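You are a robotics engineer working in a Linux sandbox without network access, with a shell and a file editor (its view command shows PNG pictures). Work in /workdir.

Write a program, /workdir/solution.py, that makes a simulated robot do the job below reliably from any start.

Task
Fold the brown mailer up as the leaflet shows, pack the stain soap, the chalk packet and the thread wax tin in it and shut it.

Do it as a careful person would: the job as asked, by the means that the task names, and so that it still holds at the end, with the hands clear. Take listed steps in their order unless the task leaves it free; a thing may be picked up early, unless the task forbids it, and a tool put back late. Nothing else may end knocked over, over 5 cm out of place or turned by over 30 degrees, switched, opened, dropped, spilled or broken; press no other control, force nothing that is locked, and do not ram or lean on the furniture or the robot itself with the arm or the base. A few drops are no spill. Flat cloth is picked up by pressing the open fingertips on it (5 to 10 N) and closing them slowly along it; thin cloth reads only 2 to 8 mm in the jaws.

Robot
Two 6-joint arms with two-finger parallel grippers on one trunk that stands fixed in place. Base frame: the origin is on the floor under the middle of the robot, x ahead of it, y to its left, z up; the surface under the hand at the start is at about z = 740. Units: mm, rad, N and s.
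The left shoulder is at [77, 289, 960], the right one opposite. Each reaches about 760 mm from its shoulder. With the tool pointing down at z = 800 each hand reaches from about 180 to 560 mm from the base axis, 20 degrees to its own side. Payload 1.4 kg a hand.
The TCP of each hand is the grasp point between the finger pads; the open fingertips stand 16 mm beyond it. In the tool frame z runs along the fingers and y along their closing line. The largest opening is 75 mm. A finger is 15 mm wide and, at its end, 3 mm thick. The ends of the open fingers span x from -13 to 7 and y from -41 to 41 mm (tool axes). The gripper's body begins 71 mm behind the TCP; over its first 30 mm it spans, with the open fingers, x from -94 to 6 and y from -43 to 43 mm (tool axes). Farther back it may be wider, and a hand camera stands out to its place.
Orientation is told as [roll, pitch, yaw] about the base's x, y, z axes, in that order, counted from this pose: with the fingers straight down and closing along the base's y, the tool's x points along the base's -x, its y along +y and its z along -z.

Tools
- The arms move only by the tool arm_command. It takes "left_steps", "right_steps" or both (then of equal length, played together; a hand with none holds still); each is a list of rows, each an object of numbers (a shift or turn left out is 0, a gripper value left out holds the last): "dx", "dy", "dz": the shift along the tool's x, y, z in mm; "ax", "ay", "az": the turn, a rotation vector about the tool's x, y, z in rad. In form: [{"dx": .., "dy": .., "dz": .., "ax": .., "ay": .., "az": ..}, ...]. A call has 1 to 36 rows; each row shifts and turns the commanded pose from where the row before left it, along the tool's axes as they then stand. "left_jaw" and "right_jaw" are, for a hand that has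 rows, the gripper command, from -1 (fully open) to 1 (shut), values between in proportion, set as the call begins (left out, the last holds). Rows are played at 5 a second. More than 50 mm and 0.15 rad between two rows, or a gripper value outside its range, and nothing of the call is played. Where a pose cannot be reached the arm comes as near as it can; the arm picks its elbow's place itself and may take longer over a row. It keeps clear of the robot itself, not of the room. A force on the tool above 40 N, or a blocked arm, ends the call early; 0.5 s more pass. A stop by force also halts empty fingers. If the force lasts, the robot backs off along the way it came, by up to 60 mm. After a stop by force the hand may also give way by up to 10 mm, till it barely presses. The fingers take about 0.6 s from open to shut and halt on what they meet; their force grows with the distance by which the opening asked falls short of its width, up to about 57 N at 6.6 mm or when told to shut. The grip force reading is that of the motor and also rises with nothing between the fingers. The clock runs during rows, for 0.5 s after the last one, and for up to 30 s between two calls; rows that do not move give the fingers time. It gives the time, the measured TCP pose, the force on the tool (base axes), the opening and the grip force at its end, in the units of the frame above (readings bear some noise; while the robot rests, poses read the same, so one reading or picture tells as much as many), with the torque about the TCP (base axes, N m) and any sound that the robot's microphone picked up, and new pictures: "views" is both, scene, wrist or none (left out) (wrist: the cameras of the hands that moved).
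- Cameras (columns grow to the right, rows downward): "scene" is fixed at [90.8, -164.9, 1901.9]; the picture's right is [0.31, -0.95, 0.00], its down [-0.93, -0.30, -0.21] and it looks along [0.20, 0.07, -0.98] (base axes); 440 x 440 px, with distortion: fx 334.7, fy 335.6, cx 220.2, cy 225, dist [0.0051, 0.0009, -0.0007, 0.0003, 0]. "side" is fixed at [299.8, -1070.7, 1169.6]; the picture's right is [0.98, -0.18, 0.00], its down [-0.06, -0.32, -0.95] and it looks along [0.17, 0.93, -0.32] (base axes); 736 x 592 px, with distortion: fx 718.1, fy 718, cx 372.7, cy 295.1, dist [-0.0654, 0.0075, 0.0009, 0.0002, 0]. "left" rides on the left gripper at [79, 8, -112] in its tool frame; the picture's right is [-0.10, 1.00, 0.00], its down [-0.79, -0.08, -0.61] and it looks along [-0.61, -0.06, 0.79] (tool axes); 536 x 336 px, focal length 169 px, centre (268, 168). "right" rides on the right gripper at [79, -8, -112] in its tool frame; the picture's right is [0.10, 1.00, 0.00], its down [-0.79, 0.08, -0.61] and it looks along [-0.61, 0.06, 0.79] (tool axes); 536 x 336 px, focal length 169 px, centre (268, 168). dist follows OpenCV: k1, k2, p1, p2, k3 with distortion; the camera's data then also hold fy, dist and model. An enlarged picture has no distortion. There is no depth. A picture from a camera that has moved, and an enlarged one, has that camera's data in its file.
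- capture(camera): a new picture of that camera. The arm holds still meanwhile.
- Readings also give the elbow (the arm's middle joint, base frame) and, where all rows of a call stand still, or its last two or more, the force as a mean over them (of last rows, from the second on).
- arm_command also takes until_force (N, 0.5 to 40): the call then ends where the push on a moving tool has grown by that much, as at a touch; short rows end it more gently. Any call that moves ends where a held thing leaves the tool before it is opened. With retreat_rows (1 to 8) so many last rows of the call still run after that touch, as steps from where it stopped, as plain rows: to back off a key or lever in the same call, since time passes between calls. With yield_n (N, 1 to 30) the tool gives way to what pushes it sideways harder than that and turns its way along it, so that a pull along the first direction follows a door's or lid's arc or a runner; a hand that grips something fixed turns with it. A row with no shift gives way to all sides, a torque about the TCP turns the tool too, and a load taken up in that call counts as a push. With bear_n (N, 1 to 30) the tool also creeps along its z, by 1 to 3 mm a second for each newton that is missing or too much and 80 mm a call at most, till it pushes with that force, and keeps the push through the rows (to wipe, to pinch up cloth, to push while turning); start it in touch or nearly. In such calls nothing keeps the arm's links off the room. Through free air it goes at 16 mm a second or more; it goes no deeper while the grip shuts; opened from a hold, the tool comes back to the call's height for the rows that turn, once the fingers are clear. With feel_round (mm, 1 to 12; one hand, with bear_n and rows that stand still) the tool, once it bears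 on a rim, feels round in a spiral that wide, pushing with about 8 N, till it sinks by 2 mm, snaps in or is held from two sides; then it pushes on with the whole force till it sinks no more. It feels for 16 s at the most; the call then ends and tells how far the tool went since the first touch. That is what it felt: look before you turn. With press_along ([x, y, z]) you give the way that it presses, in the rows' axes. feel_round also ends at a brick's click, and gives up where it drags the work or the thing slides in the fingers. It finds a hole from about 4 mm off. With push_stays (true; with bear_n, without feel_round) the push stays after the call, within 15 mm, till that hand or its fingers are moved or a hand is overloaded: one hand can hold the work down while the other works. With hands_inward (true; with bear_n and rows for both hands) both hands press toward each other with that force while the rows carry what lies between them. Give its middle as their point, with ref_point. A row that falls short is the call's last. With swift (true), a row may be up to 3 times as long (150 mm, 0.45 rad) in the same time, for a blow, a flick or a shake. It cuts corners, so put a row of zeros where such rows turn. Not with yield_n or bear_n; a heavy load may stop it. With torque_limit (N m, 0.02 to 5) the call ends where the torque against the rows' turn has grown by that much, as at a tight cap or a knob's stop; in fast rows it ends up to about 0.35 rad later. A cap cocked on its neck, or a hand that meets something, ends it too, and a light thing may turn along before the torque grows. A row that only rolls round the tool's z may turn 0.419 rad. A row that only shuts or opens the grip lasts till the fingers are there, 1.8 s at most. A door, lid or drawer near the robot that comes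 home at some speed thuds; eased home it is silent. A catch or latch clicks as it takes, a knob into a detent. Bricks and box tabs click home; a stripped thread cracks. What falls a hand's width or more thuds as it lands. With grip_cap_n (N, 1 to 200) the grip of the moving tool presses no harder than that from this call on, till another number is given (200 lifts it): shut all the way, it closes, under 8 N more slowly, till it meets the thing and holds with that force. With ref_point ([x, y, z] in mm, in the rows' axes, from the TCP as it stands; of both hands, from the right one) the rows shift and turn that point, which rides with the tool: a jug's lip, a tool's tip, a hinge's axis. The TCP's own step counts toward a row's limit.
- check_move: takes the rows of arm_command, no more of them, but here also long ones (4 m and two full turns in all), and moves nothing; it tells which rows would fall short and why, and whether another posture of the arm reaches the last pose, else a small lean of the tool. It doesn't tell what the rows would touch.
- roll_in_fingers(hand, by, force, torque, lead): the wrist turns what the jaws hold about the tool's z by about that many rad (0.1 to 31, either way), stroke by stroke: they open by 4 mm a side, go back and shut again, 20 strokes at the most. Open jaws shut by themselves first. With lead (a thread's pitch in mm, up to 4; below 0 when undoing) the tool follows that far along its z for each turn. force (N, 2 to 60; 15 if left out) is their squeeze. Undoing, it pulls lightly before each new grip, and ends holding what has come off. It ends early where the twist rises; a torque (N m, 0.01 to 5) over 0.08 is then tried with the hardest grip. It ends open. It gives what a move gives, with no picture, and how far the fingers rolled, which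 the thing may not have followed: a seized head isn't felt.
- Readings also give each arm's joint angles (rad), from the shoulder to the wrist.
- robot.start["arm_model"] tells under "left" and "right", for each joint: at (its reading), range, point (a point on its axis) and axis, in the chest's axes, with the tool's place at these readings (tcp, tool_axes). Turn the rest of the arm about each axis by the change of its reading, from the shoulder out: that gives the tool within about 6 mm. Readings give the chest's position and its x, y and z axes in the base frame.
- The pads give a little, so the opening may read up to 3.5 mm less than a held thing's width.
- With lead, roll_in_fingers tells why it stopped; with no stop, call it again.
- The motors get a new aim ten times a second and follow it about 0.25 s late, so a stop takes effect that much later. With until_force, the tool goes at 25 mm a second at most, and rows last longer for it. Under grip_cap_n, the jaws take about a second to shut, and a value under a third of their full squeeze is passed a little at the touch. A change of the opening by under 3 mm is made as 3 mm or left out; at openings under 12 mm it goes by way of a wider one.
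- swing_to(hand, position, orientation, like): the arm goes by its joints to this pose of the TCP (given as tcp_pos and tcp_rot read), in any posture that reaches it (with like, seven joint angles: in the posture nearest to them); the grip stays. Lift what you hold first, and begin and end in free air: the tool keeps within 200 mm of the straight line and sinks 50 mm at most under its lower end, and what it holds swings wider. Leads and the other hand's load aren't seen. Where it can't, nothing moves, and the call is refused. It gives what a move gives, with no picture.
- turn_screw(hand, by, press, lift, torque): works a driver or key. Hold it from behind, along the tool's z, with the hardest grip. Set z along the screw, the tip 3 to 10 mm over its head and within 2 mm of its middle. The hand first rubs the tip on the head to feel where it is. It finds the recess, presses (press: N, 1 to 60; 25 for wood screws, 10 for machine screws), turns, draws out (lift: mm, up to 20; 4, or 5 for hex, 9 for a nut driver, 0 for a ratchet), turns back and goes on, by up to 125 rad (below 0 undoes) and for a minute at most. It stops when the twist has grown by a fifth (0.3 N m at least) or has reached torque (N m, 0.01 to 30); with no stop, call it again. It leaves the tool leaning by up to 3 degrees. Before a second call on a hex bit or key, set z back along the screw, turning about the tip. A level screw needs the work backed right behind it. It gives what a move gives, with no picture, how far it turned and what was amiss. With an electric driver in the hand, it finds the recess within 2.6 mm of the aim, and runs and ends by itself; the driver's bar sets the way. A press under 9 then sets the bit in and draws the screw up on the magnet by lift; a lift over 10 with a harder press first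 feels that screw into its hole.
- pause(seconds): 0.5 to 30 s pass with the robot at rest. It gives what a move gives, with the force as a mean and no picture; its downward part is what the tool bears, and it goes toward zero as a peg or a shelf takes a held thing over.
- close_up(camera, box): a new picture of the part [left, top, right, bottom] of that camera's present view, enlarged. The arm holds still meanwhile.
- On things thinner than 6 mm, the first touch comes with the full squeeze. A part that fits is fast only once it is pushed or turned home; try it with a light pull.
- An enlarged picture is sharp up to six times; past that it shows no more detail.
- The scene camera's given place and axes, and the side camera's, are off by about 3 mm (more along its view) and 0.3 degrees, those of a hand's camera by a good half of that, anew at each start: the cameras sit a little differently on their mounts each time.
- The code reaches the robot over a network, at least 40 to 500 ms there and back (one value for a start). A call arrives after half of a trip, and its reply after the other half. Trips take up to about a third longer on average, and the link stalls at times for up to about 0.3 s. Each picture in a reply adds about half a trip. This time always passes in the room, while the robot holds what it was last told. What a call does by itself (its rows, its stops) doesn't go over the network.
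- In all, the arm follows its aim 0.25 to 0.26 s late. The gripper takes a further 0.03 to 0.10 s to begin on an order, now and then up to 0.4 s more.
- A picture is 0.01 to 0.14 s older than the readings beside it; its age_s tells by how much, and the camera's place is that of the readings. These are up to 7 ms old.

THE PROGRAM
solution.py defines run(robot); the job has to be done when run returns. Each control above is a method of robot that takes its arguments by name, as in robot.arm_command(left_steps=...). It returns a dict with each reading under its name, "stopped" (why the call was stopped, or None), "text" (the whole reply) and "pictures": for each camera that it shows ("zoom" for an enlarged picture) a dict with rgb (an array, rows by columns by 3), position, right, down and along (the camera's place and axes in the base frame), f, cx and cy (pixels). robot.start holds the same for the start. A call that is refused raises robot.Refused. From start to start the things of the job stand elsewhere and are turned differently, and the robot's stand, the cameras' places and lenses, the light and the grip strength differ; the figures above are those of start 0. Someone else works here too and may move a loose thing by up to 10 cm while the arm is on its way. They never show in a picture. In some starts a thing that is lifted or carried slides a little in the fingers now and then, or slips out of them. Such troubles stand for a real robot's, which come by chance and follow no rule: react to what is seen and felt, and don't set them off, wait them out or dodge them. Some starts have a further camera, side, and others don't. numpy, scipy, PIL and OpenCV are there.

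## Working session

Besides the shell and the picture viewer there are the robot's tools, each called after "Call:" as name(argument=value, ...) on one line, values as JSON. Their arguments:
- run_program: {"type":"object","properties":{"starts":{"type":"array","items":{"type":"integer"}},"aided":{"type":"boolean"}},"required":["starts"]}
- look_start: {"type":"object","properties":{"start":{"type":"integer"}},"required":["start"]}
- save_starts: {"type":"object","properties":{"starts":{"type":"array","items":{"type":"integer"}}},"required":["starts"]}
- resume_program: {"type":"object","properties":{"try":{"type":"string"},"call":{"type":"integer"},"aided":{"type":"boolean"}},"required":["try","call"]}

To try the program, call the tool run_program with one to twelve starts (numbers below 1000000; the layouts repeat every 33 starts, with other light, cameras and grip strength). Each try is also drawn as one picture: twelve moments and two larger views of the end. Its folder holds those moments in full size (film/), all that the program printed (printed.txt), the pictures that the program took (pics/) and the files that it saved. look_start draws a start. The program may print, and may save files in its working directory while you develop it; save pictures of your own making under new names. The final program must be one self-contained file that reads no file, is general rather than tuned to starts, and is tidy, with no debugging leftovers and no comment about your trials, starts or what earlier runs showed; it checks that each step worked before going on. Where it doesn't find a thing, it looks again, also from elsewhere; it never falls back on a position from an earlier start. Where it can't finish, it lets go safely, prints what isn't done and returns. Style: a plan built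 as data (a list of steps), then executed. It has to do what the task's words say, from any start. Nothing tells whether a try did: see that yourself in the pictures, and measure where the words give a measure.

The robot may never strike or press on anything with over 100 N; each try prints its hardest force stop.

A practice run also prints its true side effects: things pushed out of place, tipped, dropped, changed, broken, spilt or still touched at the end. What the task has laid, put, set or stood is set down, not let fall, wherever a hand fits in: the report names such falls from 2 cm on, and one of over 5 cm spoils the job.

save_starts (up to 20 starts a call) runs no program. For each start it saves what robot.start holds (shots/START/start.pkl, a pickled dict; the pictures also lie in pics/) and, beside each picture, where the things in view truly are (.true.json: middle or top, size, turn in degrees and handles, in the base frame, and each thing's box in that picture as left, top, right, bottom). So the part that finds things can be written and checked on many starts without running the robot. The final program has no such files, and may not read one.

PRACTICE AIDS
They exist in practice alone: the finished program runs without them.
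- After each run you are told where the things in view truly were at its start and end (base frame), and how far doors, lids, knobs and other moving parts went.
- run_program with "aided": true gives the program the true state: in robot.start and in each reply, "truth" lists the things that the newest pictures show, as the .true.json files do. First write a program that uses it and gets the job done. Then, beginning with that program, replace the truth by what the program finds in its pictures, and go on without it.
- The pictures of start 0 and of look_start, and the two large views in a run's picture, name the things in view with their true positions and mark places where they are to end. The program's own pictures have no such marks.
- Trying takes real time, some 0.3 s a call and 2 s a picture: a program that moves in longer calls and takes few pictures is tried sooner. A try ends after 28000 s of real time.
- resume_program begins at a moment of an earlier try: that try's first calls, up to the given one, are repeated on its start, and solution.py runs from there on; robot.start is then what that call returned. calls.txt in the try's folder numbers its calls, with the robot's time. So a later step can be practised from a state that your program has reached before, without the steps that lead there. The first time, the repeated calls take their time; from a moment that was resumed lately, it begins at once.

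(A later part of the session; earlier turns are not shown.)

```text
truly, parts that move: brown mailer right lid wing turns from 90 (shut) to 0 (open) degrees: 0 at the start, 0 to 168.3 on the way, 90.8 at the end; brown mailer left front ear turns from 90 (shut) to 0 (open) degrees: -0 at the start, -16.6 to 153.2 on the way, 89.5 at the end; brown mailer left outer wall turns from 90 (shut) to 0 (open) degrees: 0 at the start, -0.1 to 90.4 on the way, 89.6 at the end; brown mailer right back ear turns from 90 (shut) to 0 (open) degrees: 0 at the start, -20.2 to 162.6 on the way, 89.6 at the end; brown mailer lid turns from 90 (shut) to 0 (open) degrees: -0 at the start, -11.4 to 91.4 on the way, 91.4 at the end; brown mailer front wall turns from 90 (shut) to 0 (open) degrees: 0 at the start, -1.3 to 142.5 on the way, 89.5 at the end; brown mailer back wall turns from 90 (shut) to 0 (open) degrees: -0 at the start, -0.1 to 144.9 on the way, 90.8 at the end; brown mailer left wall top turns from 90 (shut) to 0 (open) degrees: 0 at the start, -0.2 to 99.4 on the way, 90.5 at the end
Trouble at 'fold the right ears in': the right front ear stands at -2 degrees.

start 104: the program ran to its end; ended at 1418 s after 729 calls; force stops 0; side effects: none; picture: runs/132_start104/film.png
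truly, at the start (base frame, mm): brown mailer middle [363.0, 83.0, 741.0], turned -95.0 degrees; stain soap middle [247.0, 310.0, 749.0], turned 161.0 degrees; brown mailer inside top [367.0, 83.0, 743.0], turned -95.0 degrees; chalk packet middle [417.0, 389.0, 748.0], turned -141.0 degrees; thread wax tin middle [330.0, -319.0, 748.0], turned -90.0 degrees; brown mailer right front ear middle [257.0, -35.0, 741.0], turned to -0.0 degrees (shut 90.0, open 0.0); brown mailer right outer wall middle [350.0, -54.0, 741.0], turned to 0.0 degrees (shut 90.0, open 0.0); brown mailer right wall top middle [346.0, -92.0, 741.0], turned to 0.0 degrees (shut 90.0, open 0.0); brown mailer right inner wall middle [343.0, -129.0, 741.0], turned to 0.0 degrees (shut 90.0, open 0.0); brown mailer left front ear middle [280.0, 219.0, 741.0], turned to -0.0 degrees (shut 90.0, open 0.0); brown mailer left outer wall middle [375.0, 221.0, 741.0], turned to 0.0 degrees (shut 90.0, open 0.0); brown mailer left wall top middle [379.0, 258.0, 741.0], turned to 0.0 degrees (shut 90.0, open 0.0); brown mailer left inner wall middle [382.0, 295.0, 741.0], turned to 0.0 degrees (shut 90.0, open 0.0); brown mailer front wall middle [267.0, 92.0, 741.0], turned to 0.0 degrees (shut 90.0, open 0.0); brown mailer right back ear middle [445.0, -53.0, 741.0], turned to 0.0 degrees (shut 90.0, open 0.0); brown mailer left back ear middle [469.0, 201.0, 741.0], turned to 0.0 degrees (shut 90.0, open 0.0)
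truly, at the end (base frame, mm): brown mailer middle [377.0, 5.0, 741.0], turned -91.0 degrees; stain soap middle [383.0, 62.0, 752.0], turned 176.0 degrees; brown mailer inside top [381.0, 5.0, 743.0], turned -91.0 degrees; chalk packet middle [362.0, 4.0, 751.0], turned 178.0 degrees; thread wax tin middle [407.0, -50.0, 751.0], turned -44.0 degrees; brown mailer left wall top middle [379.0, 105.0, 811.0], turned to 90.2 degrees (shut 90.0, open 0.0); brown mailer right wall top middle [375.0, -95.0, 811.0], turned to 86.6 degrees (shut 90.0, open 0.0); brown mailer left front ear middle [345.0, 106.0, 775.0], turned to 89.6 degrees (shut 90.0, open 0.0); brown mailer left outer wall middle [379.0, 109.0, 776.0], turned to 89.6 degrees (shut 90.0, open 0.0); brown mailer left lid wing middle [380.0, 97.0, 782.0], turned to 90.9 degrees (shut 90.0, open 0.0); brown mailer right front ear middle [341.0, -94.0, 775.0], turned to 89.5 degrees (shut 90.0, open 0.0); brown mailer left inner wall middle [379.0, 102.0, 776.0], turned to 89.2 degrees (shut 90.0, open 0.0); brown mailer right outer wall middle [375.0, -98.0, 776.0], turned to 89.6 degrees (shut 90.0, open 0.0); brown mailer right lid wing middle [376.0, -87.0, 782.0], turned to 90.4 degrees (shut 90.0, open 0.0); brown mailer right inner wall middle [375.0, -91.0, 777.0], turned to 92.8 degrees (shut 90.0, open 0.0); brown mailer left back ear middle [413.0, 105.0, 774.0], turned to 89.6 degrees (shut 90.0, open 0.0)
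truly, parts that move: brown mailer right front ear turns from 90 (shut) to 0 (open) degrees: -0 at the start, -10.7 to 139.2 on the way, 89.5 at the end; brown mailer right outer wall turns from 90 (shut) to 0 (open) degrees: 0 at the start, -0.1 to 90.4 on the way, 89.6 at the end; brown mailer right wall top turns from 90 (shut) to 0 (open) degrees: 0 at the start, -0.4 to 90.7 on the way, 86.6 at the end; brown mailer right inner wall turns from 90 (shut) to 0 (open) degrees: 0 at the start, 0 to 110.9 on the way, 92.8 at the end; brown mailer left front ear turns from 90 (shut) to 0 (open) degrees: -0 at the start, -10.7 to 153.5 on the way, 89.6 at the end; brown mailer left outer wall turns from 90 (shut) to 0 (open) degrees: 0 at the start, -0.1 to 90.4 on the way, 89.6 at the end; brown mailer left wall top turns from 90 (shut) to 0 (open) degrees: 0 at the start, 0 to 98.4 on the way, 90.2 at the end; brown mailer left inner wall turns from 90 (shut) to 0 (open) degrees: 0 at the start, -0.3 to 110.1 on the way, 89.2 at the end
Trouble at 'clear the table round the blank': the thread wax tin is not between the fingers.
Trouble at 'fold the left ears in': the left front ear stands at 72 degrees.

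start 105: the program ran to its end; ended at 1187 s after 659 calls; force stops 0; side effects: none; picture: runs/132_start105/film.png
truly, at the start (base frame, mm): brown mailer middle [452.0, -28.0, 741.0], turned -61.0 degrees; stain soap middle [403.0, 330.0, 749.0], turned 48.0 degrees; brown mailer inside top [455.0, -26.0, 743.0], turned -61.0 degrees; chalk packet middle [503.0, 390.0, 748.0], turned 120.0 degrees; thread wax tin middle [458.0, -347.0, 748.0], turned -39.0 degrees; brown mailer front wall middle [368.0, -75.0, 741.0], turned to 0.0 degrees (shut 90.0, open 0.0); brown mailer left front ear middle [307.0, 37.0, 741.0], turned to -0.0 degrees (shut 90.0, open 0.0); brown mailer left inner wall middle [348.0, 158.0, 741.0], turned to 0.0 degrees (shut 90.0, open 0.0); brown mailer right front ear middle [432.0, -186.0, 741.0], turned to -0.0 degrees (shut 90.0, open 0.0); brown mailer left wall top middle [366.0, 125.0, 741.0], turned to 0.0 degrees (shut 90.0, open 0.0); brown mailer left outer wall middle [384.0, 92.0, 741.0], turned to 0.0 degrees (shut 90.0, open 0.0); brown mailer right outer wall middle [519.0, -149.0, 741.0], turned to 0.0 degrees (shut 90.0, open 0.0); brown mailer left back ear middle [472.0, 129.0, 741.0], turned to 0.0 degrees (shut 90.0, open 0.0); brown mailer back wall middle [536.0, 19.0, 741.0], turned to -0.0 degrees (shut 90.0, open 0.0); brown mailer right wall top middle [538.0, -182.0, 741.0], turned to 0.0 degrees (shut 90.0, open 0.0); brown mailer right inner wall middle [556.0, -214.0, 741.0], turned to 0.0 degrees (shut 90.0, open 0.0)
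truly, at the end (base frame, mm): brown mailer middle [380.0, 10.0, 741.0], turned -91.0 degrees; stain soap middle [384.0, 69.0, 752.0], turned -5.0 degrees; brown mailer inside top [384.0, 9.0, 743.0], turned -91.0 degrees; chalk packet middle [366.0, 9.0, 751.0], turned 89.0 degrees; thread wax tin middle [412.0, -44.0, 751.0], turned -33.0 degrees; brown mailer left wall top middle [382.0, 110.0, 811.0], turned to 90.1 degrees (shut 90.0, open 0.0); brown mailer right wall top middle [379.0, -91.0, 811.0], turned to 89.3 degrees (shut 90.0, open 0.0); brown mailer left front ear middle [348.0, 110.0, 775.0], turned to 89.5 degrees (shut 90.0, open 0.0); brown mailer right front ear middle [345.0, -90.0, 775.0], turned to 89.5 degrees (shut 90.0, open 0.0); brown mailer left outer wall middle [382.0, 113.0, 776.0], turned to 89.6 degrees (shut 90.0, open 0.0); brown mailer left lid wing middle [383.0, 102.0, 782.0], turned to 90.0 degrees (shut 90.0, open 0.0); brown mailer right outer wall middle [379.0, -94.0, 776.0], turned to 89.6 degrees (shut 90.0, open 0.0); brown mailer left inner wall middle [382.0, 106.0, 777.0], turned to 89.3 degrees (shut 90.0, open 0.0); brown mailer right lid wing middle [380.0, -82.0, 782.0], turned to 90.3 degrees (shut 90.0, open 0.0); brown mailer right inner wall middle [379.0, -87.0, 777.0], turned to 90.1 degrees (shut 90.0, open 0.0); brown mailer left back ear middle [416.0, 109.0, 774.0], turned to 89.6 degrees (shut 90.0, open 0.0)
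truly, parts that move: brown mailer front wall turns from 90 (shut) to 0 (open) degrees: 0 at the start, 0 to 141.5 on the way, 89.5 at the end; brown mailer left front ear turns from 90 (shut) to 0 (open) degrees: -0 at the start, -13.4 to 150.9 on the way, 89.5 at the end; brown mailer left inner wall turns from 90 (shut) to 0 (open) degrees: 0 at the start, -0.3 to 109.6 on the way, 89.3 at the end; brown mailer right front ear turns from 90 (shut) to 0 (open) degrees: -0 at the start, -13.4 to 152.3 on the way, 89.5 at the end; brown mailer left wall top turns from 90 (shut) to 0 (open) degrees: 0 at the start, 0 to 98.8 on the way, 90.1 at the end; brown mailer left outer wall turns from 90 (shut) to 0 (open) degrees: 0 at the start, -0.1 to 90.4 on the way, 89.6 at the end; brown mailer right outer wall turns from 90 (shut) to 0 (open) degrees: 0 at the start, -0.1 to 90.4 on the way, 89.6 at the end; brown mailer left back ear turns from 90 (shut) to 0 (open) degrees: 0 at the start, -24.6 to 161.5 on the way, 89.6 at the end
Trouble at 'clear the table round the blank': the stain soap is not between the fingers.

start 107: the program ran to its end; ended at 1216 s after 682 calls; force stops 0; side effects: none; picture: runs/132_start107/film.png
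truly, at the start (base frame, mm): brown mailer middle [464.0, 85.0, 741.0], turned -173.0 degrees; stain soap middle [312.0, 346.0, 749.0], turned 93.0 degrees; brown mailer inside top [464.0, 81.0, 743.0], turned -173.0 degrees; chalk packet middle [407.0, 336.0, 748.0], turned 89.0 degrees; thread wax tin middle [413.0, -359.0, 748.0], turned 96.0 degrees; brown mailer right back ear middle [348.0, -24.0, 741.0], turned to 0.0 degrees (shut 90.0, open 0.0); brown mailer right front ear middle [326.0, 164.0, 741.0], turned to -0.0 degrees (shut 90.0, open 0.0); brown mailer right inner wall middle [252.0, 60.0, 741.0], turned to 0.0 degrees (shut 90.0, open 0.0); brown mailer right wall top middle [289.0, 65.0, 741.0], turned to 0.0 degrees (shut 90.0, open 0.0); brown mailer right lid wing middle [369.0, -118.0, 741.0], turned to 0.0 degrees (shut 90.0, open 0.0); brown mailer right outer wall middle [327.0, 69.0, 741.0], turned to 0.0 degrees (shut 90.0, open 0.0); brown mailer front wall middle [453.0, 180.0, 741.0], turned to 0.0 degrees (shut 90.0, open 0.0); brown mailer back wall middle [475.0, -10.0, 741.0], turned to -0.0 degrees (shut 90.0, open 0.0); brown mailer lid middle [486.0, -104.0, 741.0], turned to -0.0 degrees (shut 90.0, open 0.0); brown mailer tuck flap middle [497.0, -194.0, 741.0], turned to -0.0 degrees (shut 90.0, open 0.0); brown mailer left front ear middle [579.0, 194.0, 741.0], turned to -0.0 degrees (shut 90.0, open 0.0)
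truly, at the end (base frame, mm): brown mailer middle [366.0, -4.0, 741.0], turned -90.0 degrees; stain soap middle [367.0, 55.0, 752.0], turned -1.0 degrees; brown mailer inside top [370.0, -4.0, 743.0], turned -90.0 degrees; chalk packet middle [345.0, -5.0, 751.0], turned 87.0 degrees; thread wax tin middle [395.0, -58.0, 751.0], turned 106.0 degrees; brown mailer right wall top middle [365.0, -104.0, 810.0], turned to 92.2 degrees (shut 90.0, open 0.0); brown mailer left wall top middle [367.0, 97.0, 810.0], turned to 90.4 degrees (shut 90.0, open 0.0); brown mailer right front ear middle [331.0, -103.0, 775.0], turned to 89.5 degrees (shut 90.0, open 0.0); brown mailer left front ear middle [333.0, 97.0, 775.0], turned to 89.6 degrees (shut 90.0, open 0.0); brown mailer right outer wall middle [365.0, -107.0, 776.0], turned to 89.6 degrees (shut 90.0, open 0.0); brown mailer right lid wing middle [367.0, -95.0, 782.0], turned to 90.7 degrees (shut 90.0, open 0.0); brown mailer left outer wall middle [367.0, 100.0, 776.0], turned to 89.6 degrees (shut 90.0, open 0.0); brown mailer left lid wing middle [368.0, 88.0, 782.0], turned to 90.7 degrees (shut 90.0, open 0.0); brown mailer right inner wall middle [365.0, -100.0, 776.0], turned to 87.2 degrees (shut 90.0, open 0.0); brown mailer left inner wall middle [367.0, 93.0, 776.0], turned to 89.0 degrees (shut 90.0, open 0.0); brown mailer right back ear middle [399.0, -104.0, 774.0], turned to 89.6 degrees (shut 90.0, open 0.0)
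truly, parts that move: brown mailer right back ear turns from 90 (shut) to 0 (open) degrees: 0 at the start, -20.4 to 155.4 on the way, 89.6 at the end; brown mailer right front ear turns from 90 (shut) to 0 (open) degrees: -0 at the start, -13 to 152 on the way, 89.5 at the end; brown mailer right inner wall turns from 90 (shut) to 0 (open) degrees: 0 at the start, 0 to 114.1 on the way, 87.2 at the end; brown mailer right wall top turns from 90 (shut) to 0 (open) degrees: 0 at the start, -0.5 to 93.8 on the way, 92.2 at the end; brown mailer right lid wing turns from 90 (shut) to 0 (open) degrees: 0 at the start, 0 to 171.2 on the way, 90.7 at the end; brown mailer right outer wall turns from 90 (shut) to 0 (open) degrees: 0 at the start, -0.1 to 90.7 on the way, 89.6 at the end; brown mailer front wall turns from 90 (shut) to 0 (open) degrees: 0 at the start, -0.6 to 141.2 on the way, 89.3 at the end; brown mailer back wall turns from 90 (shut) to 0 (open) degrees: -0 at the start, -0.1 to 145 on the way, 90.9 at the end

start 108: the program ran to its end; ended at 1306 s after 688 calls; force stops 0; side effects: none; picture: runs/132_start108/film.png
truly, at the start (base frame, mm): brown mailer middle [463.0, -65.0, 741.0], turned 36.0 degrees; stain soap middle [492.0, 253.0, 749.0], turned 1.0 degrees; brown mailer inside top [460.0, -62.0, 743.0], turned 36.0 degrees; chalk packet middle [386.0, 314.0, 748.0], turned -15.0 degrees; thread wax tin middle [598.0, -419.0, 748.0], turned 142.0 degrees; brown mailer tuck flap middle [297.0, 162.0, 741.0], turned to -0.0 degrees (shut 90.0, open 0.0); brown mailer left outer wall middle [351.0, -146.0, 741.0], turned to 0.0 degrees (shut 90.0, open 0.0); brown mailer left wall top middle [321.0, -169.0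, 741.0], turned to 0.0 degrees (shut 90.0, open 0.0); brown mailer lid middle [351.0, 89.0, 741.0], turned to -0.0 degrees (shut 90.0, open 0.0); brown mailer left back ear middle [304.0, -64.0, 741.0], turned to 0.0 degrees (shut 90.0, open 0.0); brown mailer left inner wall middle [290.0, -190.0, 741.0], turned to 0.0 degrees (shut 90.0, open 0.0); brown mailer left lid wing middle [255.0, 20.0, 741.0], turned to 0.0 degrees (shut 90.0, open 0.0); brown mailer left front ear middle [415.0, -217.0, 741.0], turned to -0.0 degrees (shut 90.0, open 0.0); brown mailer right lid wing middle [446.0, 159.0, 741.0], turned to 0.0 degrees (shut 90.0, open 0.0); brown mailer back wall middle [406.0, 13.0, 741.0], turned to -0.0 degrees (shut 90.0, open 0.0); brown mailer right back ear middle [510.0, 86.0, 741.0], turned to 0.0 degrees (shut 90.0, open 0.0)
truly, at the end (base frame, mm): brown mailer middle [370.0, -1.0, 741.0], turned -90.0 degrees; stain soap middle [371.0, 57.0, 752.0], turned -4.0 degrees; brown mailer inside top [374.0, -1.0, 743.0], turned -90.0 degrees; chalk packet middle [356.0, 2.0, 751.0], turned 2.0 degrees; thread wax tin middle [395.0, -61.0, 751.0], turned 152.0 degrees; brown mailer left wall top middle [370.0, 100.0, 810.0], turned to 90.5 degrees (shut 90.0, open 0.0); brown mailer right wall top middle [369.0, -101.0, 811.0], turned to 85.0 degrees (shut 90.0, open 0.0); brown mailer left front ear middle [336.0, 100.0, 775.0], turned to 89.5 degrees (shut 90.0, open 0.0); brown mailer left outer wall middle [370.0, 103.0, 776.0], turned to 89.6 degrees (shut 90.0, open 0.0); brown mailer right front ear middle [335.0, -101.0, 775.0], turned to 89.5 degrees (shut 90.0, open 0.0); brown mailer left lid wing middle [371.0, 91.0, 782.0], turned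 to 90.7 degrees (shut 90.0, open 0.0); brown mailer left inner wall middle [370.0, 96.0, 776.0], turned to 88.9 degrees (shut 90.0, open 0.0); brown mailer right outer wall middle [369.0, -104.0, 776.0], turned to 89.6 degrees (shut 90.0, open 0.0); brown mailer right lid wing middle [371.0, -93.0, 782.0], turned to 90.0 degrees (shut 90.0, open 0.0); brown mailer right inner wall middle [369.0, -97.0, 777.0], turned to 94.4 degrees (shut 90.0, open 0.0); brown mailer left back ear middle [403.0, 99.0, 774.0], turned to 89.6 degrees (shut 90.0, open 0.0)
truly, parts that move: brown mailer tuck flap turns from 90 (shut) to 0 (open) degrees: -0 at the start, -1.2 to 122.1 on the way, 88.1 at the end; brown mailer left outer wall turns from 90 (shut) to 0 (open) degrees: 0 at the start, -0.1 to 90.4 on the way, 89.6 at the end; brown mailer left wall top turns from 90 (shut) to 0 (open) degrees: 0 at the start, 0 to 99.3 on the way, 90.5 at the end; brown mailer lid turns from 90 (shut) to 0 (open) degrees: -0 at the start, -10.3 to 91.5 on the way, 91.5 at the end; brown mailer left back ear turns from 90 (shut) to 0 (open) degrees: 0 at the start, -16.9 to 156.3 on the way, 89.6 at the end; brown mailer left inner wall turns from 90 (shut) to 0 (open) degrees: 0 at the start, -0.1 to 110.3 on the way, 88.9 at the end; brown mailer left lid wing turns from 90 (shut) to 0 (open) degrees: 0 at the start, 0 to 169 on the way, 90.7 at the end; brown mailer left front ear turns from 90 (shut) to 0 (open) degrees: -0 at the start, -10 to 152.2 on the way, 89.5 at the end
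Trouble at 'clear the table round the blank': the chalk packet is not between the fingers.

start 109: the program ran to its end; ended at 1397 s after 744 calls; force stops 1, the hardest at 40 N; side effects: order chalk was dropped, not set down; chalk packet was let fall 6 cm into its place; picture: runs/132_start109/film.png
truly, at the start (base frame, mm): brown mailer middle [356.0, -152.0, 741.0], turned -81.0 degrees; stain soap middle [274.0, 190.0, 749.0], turned -127.0 degrees; brown mailer inside top [360.0, -152.0, 743.0], turned -81.0 degrees; chalk packet middle [461.0, 257.0, 748.0], turned -2.0 degrees; thread wax tin middle [445.0, -458.0, 748.0], turned -133.0 degrees; brown mailer left inner wall middle [322.0, 58.0, 741.0], turned to 0.0 degrees (shut 90.0, open 0.0); brown mailer right outer wall middle [378.0, -289.0, 741.0], turned to 0.0 degrees (shut 90.0, open 0.0); brown mailer left wall top middle [328.0, 21.0, 741.0], turned to 0.0 degrees (shut 90.0, open 0.0); brown mailer right wall top middle [384.0, -326.0, 741.0], turned to 0.0 degrees (shut 90.0, open 0.0); brown mailer right front ear middle [282.0, -293.0, 741.0], turned to -0.0 degrees (shut 90.0, open 0.0); brown mailer left outer wall middle [334.0, -16.0, 741.0], turned to 0.0 degrees (shut 90.0, open 0.0); brown mailer right back ear middle [469.0, -263.0, 741.0], turned to 0.0 degrees (shut 90.0, open 0.0); brown mailer front wall middle [261.0, -167.0, 741.0], turned to 0.0 degrees (shut 90.0, open 0.0); brown mailer right inner wall middle [389.0, -363.0, 741.0], turned to 0.0 degrees (shut 90.0, open 0.0); brown mailer back wall middle [451.0, -137.0, 741.0], turned to -0.0 degrees (shut 90.0, open 0.0); brown mailer left back ear middle [429.0, -11.0, 741.0], turned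 to 0.0 degrees (shut 90.0, open 0.0)
truly, at the end (base frame, mm): brown mailer middle [382.0, 6.0, 741.0], turned -89.0 degrees; stain soap middle [384.0, 60.0, 752.0], turned -178.0 degrees; brown mailer inside top [386.0, 6.0, 743.0], turned -89.0 degrees; chalk packet middle [356.0, 58.0, 769.0], turned 1.0 degrees; thread wax tin middle [401.0, -48.0, 751.0], turned -110.0 degrees; brown mailer left wall top middle [380.0, 106.0, 810.0], turned to 91.0 degrees (shut 90.0, open 0.0); brown mailer right wall top middle [385.0, -94.0, 811.0], turned to 89.8 degrees (shut 90.0, open 0.0); brown mailer left front ear middle [346.0, 105.0, 775.0], turned to 89.6 degrees (shut 90.0, open 0.0); brown mailer right front ear middle [350.0, -95.0, 775.0], turned to 89.5 degrees (shut 90.0, open 0.0); brown mailer left outer wall middle [380.0, 109.0, 776.0], turned to 89.6 degrees (shut 90.0, open 0.0); brown mailer left lid wing middle [381.0, 98.0, 782.0], turned to 89.9 degrees (shut 90.0, open 0.0); brown mailer left inner wall middle [380.0, 102.0, 776.0], turned to 88.4 degrees (shut 90.0, open 0.0); brown mailer right outer wall middle [385.0, -98.0, 776.0], turned to 89.6 degrees (shut 90.0, open 0.0); brown mailer right lid wing middle [385.0, -86.0, 782.0], turned to 89.9 degrees (shut 90.0, open 0.0); brown mailer right inner wall middle [384.0, -91.0, 777.0], turned to 89.7 degrees (shut 90.0, open 0.0); brown mailer left back ear middle [413.0, 107.0, 774.0], turned to 89.6 degrees (shut 90.0, open 0.0)
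truly, parts that move: brown mailer left inner wall turns from 90 (shut) to 0 (open) degrees: 0 at the start, 0 to 110.7 on the way, 88.4 at the end; brown mailer right outer wall turns from 90 (shut) to 0 (open) degrees: 0 at the start, -0.1 to 90.6 on the way, 89.6 at the end; brown mailer left wall top turns from 90 (shut) to 0 (open) degrees: 0 at the start, 0 to 98.5 on the way, 91 at the end; brown mailer right wall top turns from 90 (shut) to 0 (open) degrees: 0 at the start, -0.5 to 91.8 on the way, 89.8 at the end; brown mailer right front ear turns from 90 (shut) to 0 (open) degrees: -0 at the start, -16.5 to 151.5 on the way, 89.5 at the end; brown mailer left outer wall turns from 90 (shut) to 0 (open) degrees: 0 at the start, -0.1 to 90.4 on the way, 89.6 at the end; brown mailer right back ear turns from 90 (shut) to 0 (open) degrees: 0 at the start, -23.5 to 153.7 on the way, 89.6 at the end; brown mailer front wall turns from 90 (shut) to 0 (open) degrees: 0 at the start, -2.5 to 142.5 on the way, 89.4 at the end
Trouble at 'clear the table round the blank': the chalk packet is not between the fingers.
Trouble at 'slide the blank within reach': an arm was stopped in row 15 (left hand): the force on the tool passed its limit at 40 N (the readings are from after the stop).
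Trouble at 'fold the left ears in': the left front ear stands at 74 degrees.
Trouble at 'pack the chalk packet': the chalk packet is not between the fingers.

start 110: the program ran to its end; ended at 1293 s after 701 calls; force stops 1, the hardest at 40 N; side effects: none; picture: runs/132_start110/film.png
truly, at the start (base frame, mm): brown mailer middle [386.0, 27.0, 741.0], turned -90.0 degrees; stain soap middle [673.0, 365.0, 749.0], turned -121.0 degrees; brown mailer inside top [390.0, 27.0, 743.0], turned -90.0 degrees; chalk packet middle [663.0, 255.0, 748.0], turned 104.0 degrees; thread wax tin middle [617.0, -275.0, 748.0], turned -91.0 degrees; brown mailer right front ear middle [291.0, -100.0, 741.0], turned to -0.0 degrees (shut 90.0, open 0.0); brown mailer right outer wall middle [385.0, -111.0, 741.0], turned to 0.0 degrees (shut 90.0, open 0.0); brown mailer right wall top middle [385.0, -149.0, 741.0], turned to 0.0 degrees (shut 90.0, open 0.0); brown mailer right inner wall middle [385.0, -186.0, 741.0], turned to 0.0 degrees (shut 90.0, open 0.0); brown mailer front wall middle [290.0, 27.0, 741.0], turned to 0.0 degrees (shut 90.0, open 0.0); brown mailer left front ear middle [292.0, 155.0, 741.0], turned to -0.0 degrees (shut 90.0, open 0.0); brown mailer right back ear middle [480.0, -101.0, 741.0], turned to 0.0 degrees (shut 90.0, open 0.0); brown mailer left outer wall middle [386.0, 165.0, 741.0], turned to 0.0 degrees (shut 90.0, open 0.0); brown mailer left wall top middle [387.0, 203.0, 741.0], turned to 0.0 degrees (shut 90.0, open 0.0); brown mailer left inner wall middle [387.0, 240.0, 741.0], turned to 0.0 degrees (shut 90.0, open 0.0); brown mailer back wall middle [482.0, 27.0, 741.0], turned to -0.0 degrees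 (shut 90.0, open 0.0)
truly, at the end (base frame, mm): brown mailer middle [389.0, 6.0, 741.0], turned -88.0 degrees; stain soap middle [391.0, 66.0, 752.0], turned 177.0 degrees; brown mailer inside top [393.0, 6.0, 743.0], turned -88.0 degrees; chalk packet middle [374.0, 6.0, 751.0], turned 91.0 degrees; thread wax tin middle [422.0, -49.0, 751.0], turned -92.0 degrees; brown mailer right wall top middle [392.0, -94.0, 811.0], turned to 87.4 degrees (shut 90.0, open 0.0); brown mailer left wall top middle [386.0, 106.0, 811.0], turned to 90.2 degrees (shut 90.0, open 0.0); brown mailer right front ear middle [358.0, -95.0, 775.0], turned to 89.5 degrees (shut 90.0, open 0.0); brown mailer left front ear middle [352.0, 105.0, 775.0], turned to 89.6 degrees (shut 90.0, open 0.0); brown mailer right outer wall middle [392.0, -97.0, 776.0], turned to 89.6 degrees (shut 90.0, open 0.0); brown mailer left outer wall middle [386.0, 110.0, 776.0], turned to 89.6 degrees (shut 90.0, open 0.0); brown mailer right lid wing middle [393.0, -85.0, 782.0], turned to 91.2 degrees (shut 90.0, open 0.0); brown mailer left lid wing middle [387.0, 98.0, 782.0], turned to 90.4 degrees (shut 90.0, open 0.0); brown mailer right inner wall middle [392.0, -90.0, 777.0], turned to 92.0 degrees (shut 90.0, open 0.0); brown mailer left inner wall middle [386.0, 103.0, 776.0], turned to 89.2 degrees (shut 90.0, open 0.0); brown mailer left back ear middle [419.0, 107.0, 774.0], turned to 89.7 degrees (shut 90.0, open 0.0)
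truly, parts that move: brown mailer right front ear turns from 90 (shut) to 0 (open) degrees: -0 at the start, -16.2 to 150.9 on the way, 89.5 at the end; brown mailer right outer wall turns from 90 (shut) to 0 (open) degrees: 0 at the start, -0.1 to 90.4 on the way, 89.6 at the end; brown mailer right wall top turns from 90 (shut) to 0 (open) degrees: 0 at the start, -0.5 to 89.9 on the way, 87.4 at the end; brown mailer right inner wall turns from 90 (shut) to 0 (open) degrees: 0 at the start, 0 to 112.6 on the way, 92 at the end; brown mailer front wall turns from 90 (shut) to 0 (open) degrees: 0 at the start, -2.5 to 142.4 on the way, 89.4 at the end; brown mailer left front ear turns from 90 (shut) to 0 (open) degrees: -0 at the start, -16.2 to 153.3 on the way, 89.6 at the end; brown mailer right back ear turns from 90 (shut) to 0 (open) degrees: 0 at the start, -17.8 to 148.5 on the way, 89.6 at the end; brown mailer left outer wall turns from 90 (shut) to 0 (open) degrees: 0 at the start, -0.1 to 90.4 on the way, 89.6 at the end
Trouble at 'clear the table round the blank': an arm was stopped in row 3 (left hand): the force on the tool passed its limit at 40 N (the readings are from after the stop).

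start 116: the program ran to its end; ended at 1739 s after 1093 calls; force stops 0; side effects: none; picture: runs/132_start116/film.png
truly, at the start (base frame, mm): brown mailer middle [551.0, 210.0, 741.0], turned 65.0 degrees; stain soap middle [641.0, 537.0, 749.0], turned -88.0 degrees; brown mailer inside top [547.0, 211.0, 743.0], turned 65.0 degrees; chalk packet middle [556.0, 517.0, 748.0], turned 42.0 degrees; thread wax tin middle [687.0, -256.0, 748.0], turned 53.0 degrees; brown mailer tuck flap middle [295.0, 327.0, 741.0], turned to -0.0 degrees (shut 90.0, open 0.0); brown mailer left inner wall middle [462.0, 16.0, 741.0], turned to 0.0 degrees (shut 90.0, open 0.0); brown mailer left back ear middle [412.0, 133.0, 741.0], turned to 0.0 degrees (shut 90.0, open 0.0); brown mailer left lid wing middle [328.0, 182.0, 741.0], turned to 0.0 degrees (shut 90.0, open 0.0); brown mailer left wall top middle [478.0, 50.0, 741.0], turned to 0.0 degrees (shut 90.0, open 0.0); brown mailer lid middle [378.0, 289.0, 741.0], turned to -0.0 degrees (shut 90.0, open 0.0); brown mailer left outer wall middle [493.0, 84.0, 741.0], turned to 0.0 degrees (shut 90.0, open 0.0); brown mailer right lid wing middle [427.0, 397.0, 741.0], turned to 0.0 degrees (shut 90.0, open 0.0); brown mailer back wall middle [464.0, 250.0, 741.0], turned to -0.0 degrees (shut 90.0, open 0.0); brown mailer left front ear middle [584.0, 54.0, 741.0], turned to -0.0 degrees (shut 90.0, open 0.0); brown mailer right back ear middle [518.0, 365.0, 741.0], turned to 0.0 degrees (shut 90.0, open 0.0)
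truly, at the end (base frame, mm): brown mailer middle [419.0, 2.0, 741.0], turned -93.0 degrees; stain soap middle [540.0, 498.0, 763.0], turned -88.0 degrees; brown mailer inside top [423.0, 2.0, 743.0], turned -93.0 degrees; chalk packet middle [430.0, 541.0, 748.0], turned 33.0 degrees; thread wax tin middle [687.0, -256.0, 748.0], turned 53.0 degrees; brown mailer right lid wing middle [476.0, -118.0, 871.0], turned to 0.3 degrees (shut 90.0, open 0.0); brown mailer right wall top middle [414.0, -98.0, 811.0], turned to 87.7 degrees (shut 90.0, open 0.0); brown mailer right front ear middle [379.0, -96.0, 775.0], turned to 89.5 degrees (shut 90.0, open 0.0); brown mailer tuck flap middle [483.0, -1.0, 961.0], turned to -0.2 degrees (shut 90.0, open 0.0); brown mailer right outer wall middle [413.0, -101.0, 776.0], turned to 89.6 degrees (shut 90.0, open 0.0); brown mailer right inner wall middle [414.0, -94.0, 777.0], turned to 91.7 degrees (shut 90.0, open 0.0); brown mailer left lid wing middle [487.0, 117.0, 871.0], turned to 0.3 degrees (shut 90.0, open 0.0); brown mailer right back ear middle [448.0, -99.0, 775.0], turned to 89.5 degrees (shut 90.0, open 0.0); dispatch box middle [930.0, 530.0, 800.0], turned -87.0 degrees; brown mailer lid middle [482.0, -1.0, 870.0], turned to -0.2 degrees (shut 90.0, open 0.0); brown mailer front wall middle [357.0, 5.0, 776.0], turned to 89.3 degrees (shut 90.0, open 0.0)
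truly, parts that move: brown mailer tuck flap turns from 90 (shut) to 0 (open) degrees: -0 at the start, -0.3 to 0.2 on the way, -0.2 at the end; brown mailer left inner wall turns from 90 (shut) to 0 (open) degrees: 0 at the start, -0.2 to 112.9 on the way, 85.8 at the end; brown mailer left back ear turns from 90 (shut) to 0 (open) degrees: 0 at the start, -27.2 to 157.5 on the way, 89.5 at the end; brown mailer left lid wing turns from 90 (shut) to 0 (open) degrees: 0 at the start, 0 to 0.5 on the way, 0.3 at the end; brown mailer left wall top turns from 90 (shut) to 0 (open) degrees: 0 at the start, 0 to 98.4 on the way, 93.6 at the end; brown mailer lid turns from 90 (shut) to 0 (open) degrees: -0 at the start, -0.3 to 2.3 on the way, -0.2 at the end; brown mailer left outer wall turns from 90 (shut) to 0 (open) degrees: 0 at the start, -0.1 to 90.4 on the way, 89.6 at the end; brown mailer right lid wing turns from 90 (shut) to 0 (open) degrees: 0 at the start, 0 to 0.4 on the way, 0.3 at the end
Trouble at 'roll the left side wall in': the front wall is not between the fingers.
Trouble at 'pack the stain soap': the stain soap is not where a hand can take it.
Trouble at 'pack the stain soap': the stain soap is not where a hand can take it.
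Trouble at 'pack the stain soap': the stain soap is not where a hand can take it.
Trouble at 'pack the stain soap': the stain soap is not where a hand can take it.
Trouble at 'pack the stain soap': the stain soap is not where a hand can take it.
Trouble at 'pack the stain soap': the stain soap is not where a hand can take it.
The left hand does not draw back freely: the left hand cannot reach [564. 450. 912.].

start 117: the program ran to its end; ended at 1247 s after 703 calls; force stops 0; side effects: none; picture: runs/132_start117/film.png
truly, at the start (base frame, mm): brown mailer middle [351.0, -47.0, 741.0], turned -65.0 degrees; stain soap middle [490.0, 276.0, 749.0], turned 51.0 degrees; brown mailer inside top [354.0, -46.0, 743.0], turned -65.0 degrees; chalk packet middle [321.0, 420.0, 748.0], turned -106.0 degrees; thread wax tin middle [267.0, -390.0, 748.0], turned -175.0 degrees; brown mailer left wall top middle [277.0, 112.0, 741.0], turned to 0.0 degrees (shut 90.0, open 0.0); brown mailer left inner wall middle [261.0, 146.0, 741.0], turned to 0.0 degrees (shut 90.0, open 0.0); brown mailer left outer wall middle [293.0, 78.0, 741.0], turned to 0.0 degrees (shut 90.0, open 0.0); brown mailer left back ear middle [383.0, 108.0, 741.0], turned to 0.0 degrees (shut 90.0, open 0.0); brown mailer left front ear middle [211.0, 29.0, 741.0], turned to -0.0 degrees (shut 90.0, open 0.0); brown mailer front wall middle [264.0, -87.0, 741.0], turned to 0.0 degrees (shut 90.0, open 0.0); brown mailer right front ear middle [318.0, -203.0, 741.0], turned to -0.0 degrees (shut 90.0, open 0.0); brown mailer right outer wall middle [409.0, -173.0, 741.0], turned to 0.0 degrees (shut 90.0, open 0.0); brown mailer left lid wing middle [474.0, 140.0,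 741.0], turned to 0.0 degrees (shut 90.0, open 0.0); brown mailer back wall middle [438.0, -7.0, 741.0], turned to -0.0 degrees (shut 90.0, open 0.0); brown mailer right wall top middle [424.0, -207.0, 741.0], turned to 0.0 degrees (shut 90.0, open 0.0)
truly, at the end (base frame, mm): brown mailer middle [380.0, 3.0, 741.0], turned -90.0 degrees; stain soap middle [384.0, 63.0, 752.0], turned -2.0 degrees; brown mailer inside top [384.0, 3.0, 743.0], turned -90.0 degrees; chalk packet middle [365.0, 3.0, 751.0], turned -89.0 degrees; thread wax tin middle [412.0, -51.0, 751.0], turned -152.0 degrees; brown mailer left wall top middle [379.0, 103.0, 811.0], turned to 90.0 degrees (shut 90.0, open 0.0); brown mailer right wall top middle [381.0, -97.0, 811.0], turned to 88.6 degrees (shut 90.0, open 0.0); brown mailer left front ear middle [345.0, 103.0, 775.0], turned to 89.5 degrees (shut 90.0, open 0.0); brown mailer right front ear middle [346.0, -98.0, 775.0], turned to 89.5 degrees (shut 90.0, open 0.0); brown mailer left outer wall middle [379.0, 106.0, 776.0], turned to 89.6 degrees (shut 90.0, open 0.0); brown mailer left lid wing middle [380.0, 95.0, 782.0], turned to 90.0 degrees (shut 90.0, open 0.0); brown mailer left inner wall middle [379.0, 99.0, 777.0], turned to 89.4 degrees (shut 90.0, open 0.0); brown mailer right outer wall middle [381.0, -101.0, 776.0], turned to 89.6 degrees (shut 90.0, open 0.0); brown mailer right lid wing middle [382.0, -89.0, 782.0], turned to 90.3 degrees (shut 90.0, open 0.0); brown mailer right inner wall middle [381.0, -94.0, 777.0], turned to 90.8 degrees (shut 90.0, open 0.0); brown mailer left back ear middle [413.0, 103.0, 774.0], turned to 89.6 degrees (shut 90.0, open 0.0)
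truly, parts that move: brown mailer left wall top turns from 90 (shut) to 0 (open) degrees: 0 at the start, -0.1 to 98.5 on the way, 90 at the end; brown mailer left inner wall turns from 90 (shut) to 0 (open) degrees: 0 at the start, -0.1 to 108.1 on the way, 89.4 at the end; brown mailer left outer wall turns from 90 (shut) to 0 (open) degrees: 0 at the start, -0.1 to 90.4 on the way, 89.6 at the end; brown mailer left back ear turns from 90 (shut) to 0 (open) degrees: 0 at the start, -26.5 to 156.6 on the way, 89.6 at the end; brown mailer left front ear turns from 90 (shut) to 0 (open) degrees: -0 at the start, -15.7 to 151.8 on the way, 89.5 at the end; brown mailer front wall turns from 90 (shut) to 0 (open) degrees: 0 at the start, -2.8 to 142.3 on the way, 89.4 at the end; brown mailer right front ear turns from 90 (shut) to 0 (open) degrees: -0 at the start, -15.7 to 154.1 on the way, 89.5 at the end; brown mailer right outer wall turns from 90 (shut) to 0 (open) degrees: 0 at the start, -0.1 to 90.7 on the way, 89.6 at the end
Trouble at 'fold the right ears in': the right front ear stands at 74 degrees.

start 118: the program ran to its end; ended at 1332 s after 716 calls; force stops 0; side effects: none; picture: runs/132_start118/film.png
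truly, at the start (base frame, mm): brown mailer middle [335.0, 25.0, 741.0], turned -99.0 degrees; stain soap middle [568.0, 381.0, 749.0], turned 24.0 degrees; brown mailer inside top [339.0, 24.0, 743.0], turned -99.0 degrees; chalk packet middle [430.0, 423.0, 748.0], turned 159.0 degrees; thread wax tin middle [271.0, -393.0, 748.0], turned 34.0 degrees; brown mailer left wall top middle [361.0, 199.0, 741.0], turned to 0.0 degrees (shut 90.0, open 0.0); brown mailer left inner wall middle [367.0, 236.0, 741.0], turned to 0.0 degrees (shut 90.0, open 0.0); brown mailer left outer wall middle [355.0, 162.0, 741.0], turned to 0.0 degrees (shut 90.0, open 0.0); brown mailer left front ear middle [260.0, 165.0, 741.0], turned to -0.0 degrees (shut 90.0, open 0.0); brown mailer left back ear middle [447.0, 137.0, 741.0], turned to 0.0 degrees (shut 90.0, open 0.0); brown mailer right front ear middle [222.0, -87.0, 741.0], turned to -0.0 degrees (shut 90.0, open 0.0); brown mailer front wall middle [240.0, 39.0, 741.0], turned to 0.0 degrees (shut 90.0, open 0.0); brown mailer right outer wall middle [314.0, -111.0, 741.0], turned to 0.0 degrees (shut 90.0, open 0.0); brown mailer right wall top middle [308.0, -149.0, 741.0], turned to 0.0 degrees (shut 90.0, open 0.0); brown mailer back wall middle [430.0, 11.0, 741.0], turned to -0.0 degrees (shut 90.0, open 0.0); brown mailer right inner wall middle [303.0, -186.0, 741.0], turned to 0.0 degrees (shut 90.0, open 0.0)
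truly, at the end (base frame, mm): brown mailer middle [389.0, 2.0, 741.0], turned -88.0 degrees; stain soap middle [394.0, 60.0, 752.0], turned -1.0 degrees; brown mailer inside top [393.0, 3.0, 743.0], turned -88.0 degrees; chalk packet middle [375.0, 2.0, 751.0], turned -178.0 degrees; thread wax tin middle [421.0, -50.0, 751.0], turned 59.0 degrees; brown mailer left wall top middle [386.0, 103.0, 811.0], turned to 89.8 degrees (shut 90.0, open 0.0); brown mailer right wall top middle [392.0, -98.0, 811.0], turned to 89.1 degrees (shut 90.0, open 0.0); brown mailer left front ear middle [352.0, 101.0, 775.0], turned to 89.5 degrees (shut 90.0, open 0.0); brown mailer right front ear middle [358.0, -99.0, 775.0], turned to 89.5 degrees (shut 90.0, open 0.0); brown mailer left outer wall middle [386.0, 106.0, 776.0], turned to 89.6 degrees (shut 90.0, open 0.0); brown mailer left lid wing middle [388.0, 94.0, 782.0], turned to 91.5 degrees (shut 90.0, open 0.0); brown mailer left inner wall middle [386.0, 99.0, 777.0], turned to 89.6 degrees (shut 90.0, open 0.0); brown mailer right outer wall middle [392.0, -101.0, 776.0], turned to 89.6 degrees (shut 90.0, open 0.0); brown mailer right lid wing middle [393.0, -89.0, 782.0], turned to 90.1 degrees (shut 90.0, open 0.0); brown mailer right inner wall middle [392.0, -94.0, 777.0], turned to 90.3 degrees (shut 90.0, open 0.0); brown mailer left back ear middle [420.0, 103.0, 774.0], turned to 89.6 degrees (shut 90.0, open 0.0)
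truly, parts that move: brown mailer left wall top turns from 90 (shut) to 0 (open) degrees: 0 at the start, 0 to 98.5 on the way, 89.8 at the end; brown mailer left inner wall turns from 90 (shut) to 0 (open) degrees: 0 at the start, -0.1 to 110.1 on the way, 89.6 at the end; brown mailer left outer wall turns from 90 (shut) to 0 (open) degrees: 0 at the start, -0.1 to 90.4 on the way, 89.6 at the end; brown mailer left front ear turns from 90 (shut) to 0 (open) degrees: -0 at the start, -16.8 to 152.8 on the way, 89.5 at the end; brown mailer left back ear turns from 90 (shut) to 0 (open) degrees: 0 at the start, -24.2 to 157.3 on the way, 89.6 at the end; brown mailer right front ear turns from 90 (shut) to 0 (open) degrees: -0 at the start, -16.8 to 152.8 on the way, 89.5 at the end; brown mailer front wall turns from 90 (shut) to 0 (open) degrees: 0 at the start, -2.1 to 142.6 on the way, 89.3 at the end; brown mailer right outer wall turns from 90 (shut) to 0 (open) degrees: 0 at the start, -0.1 to 90.5 on the way, 89.6 at the end
Trouble at 'fold the left ears in': the left front ear stands at 72 degrees.
```

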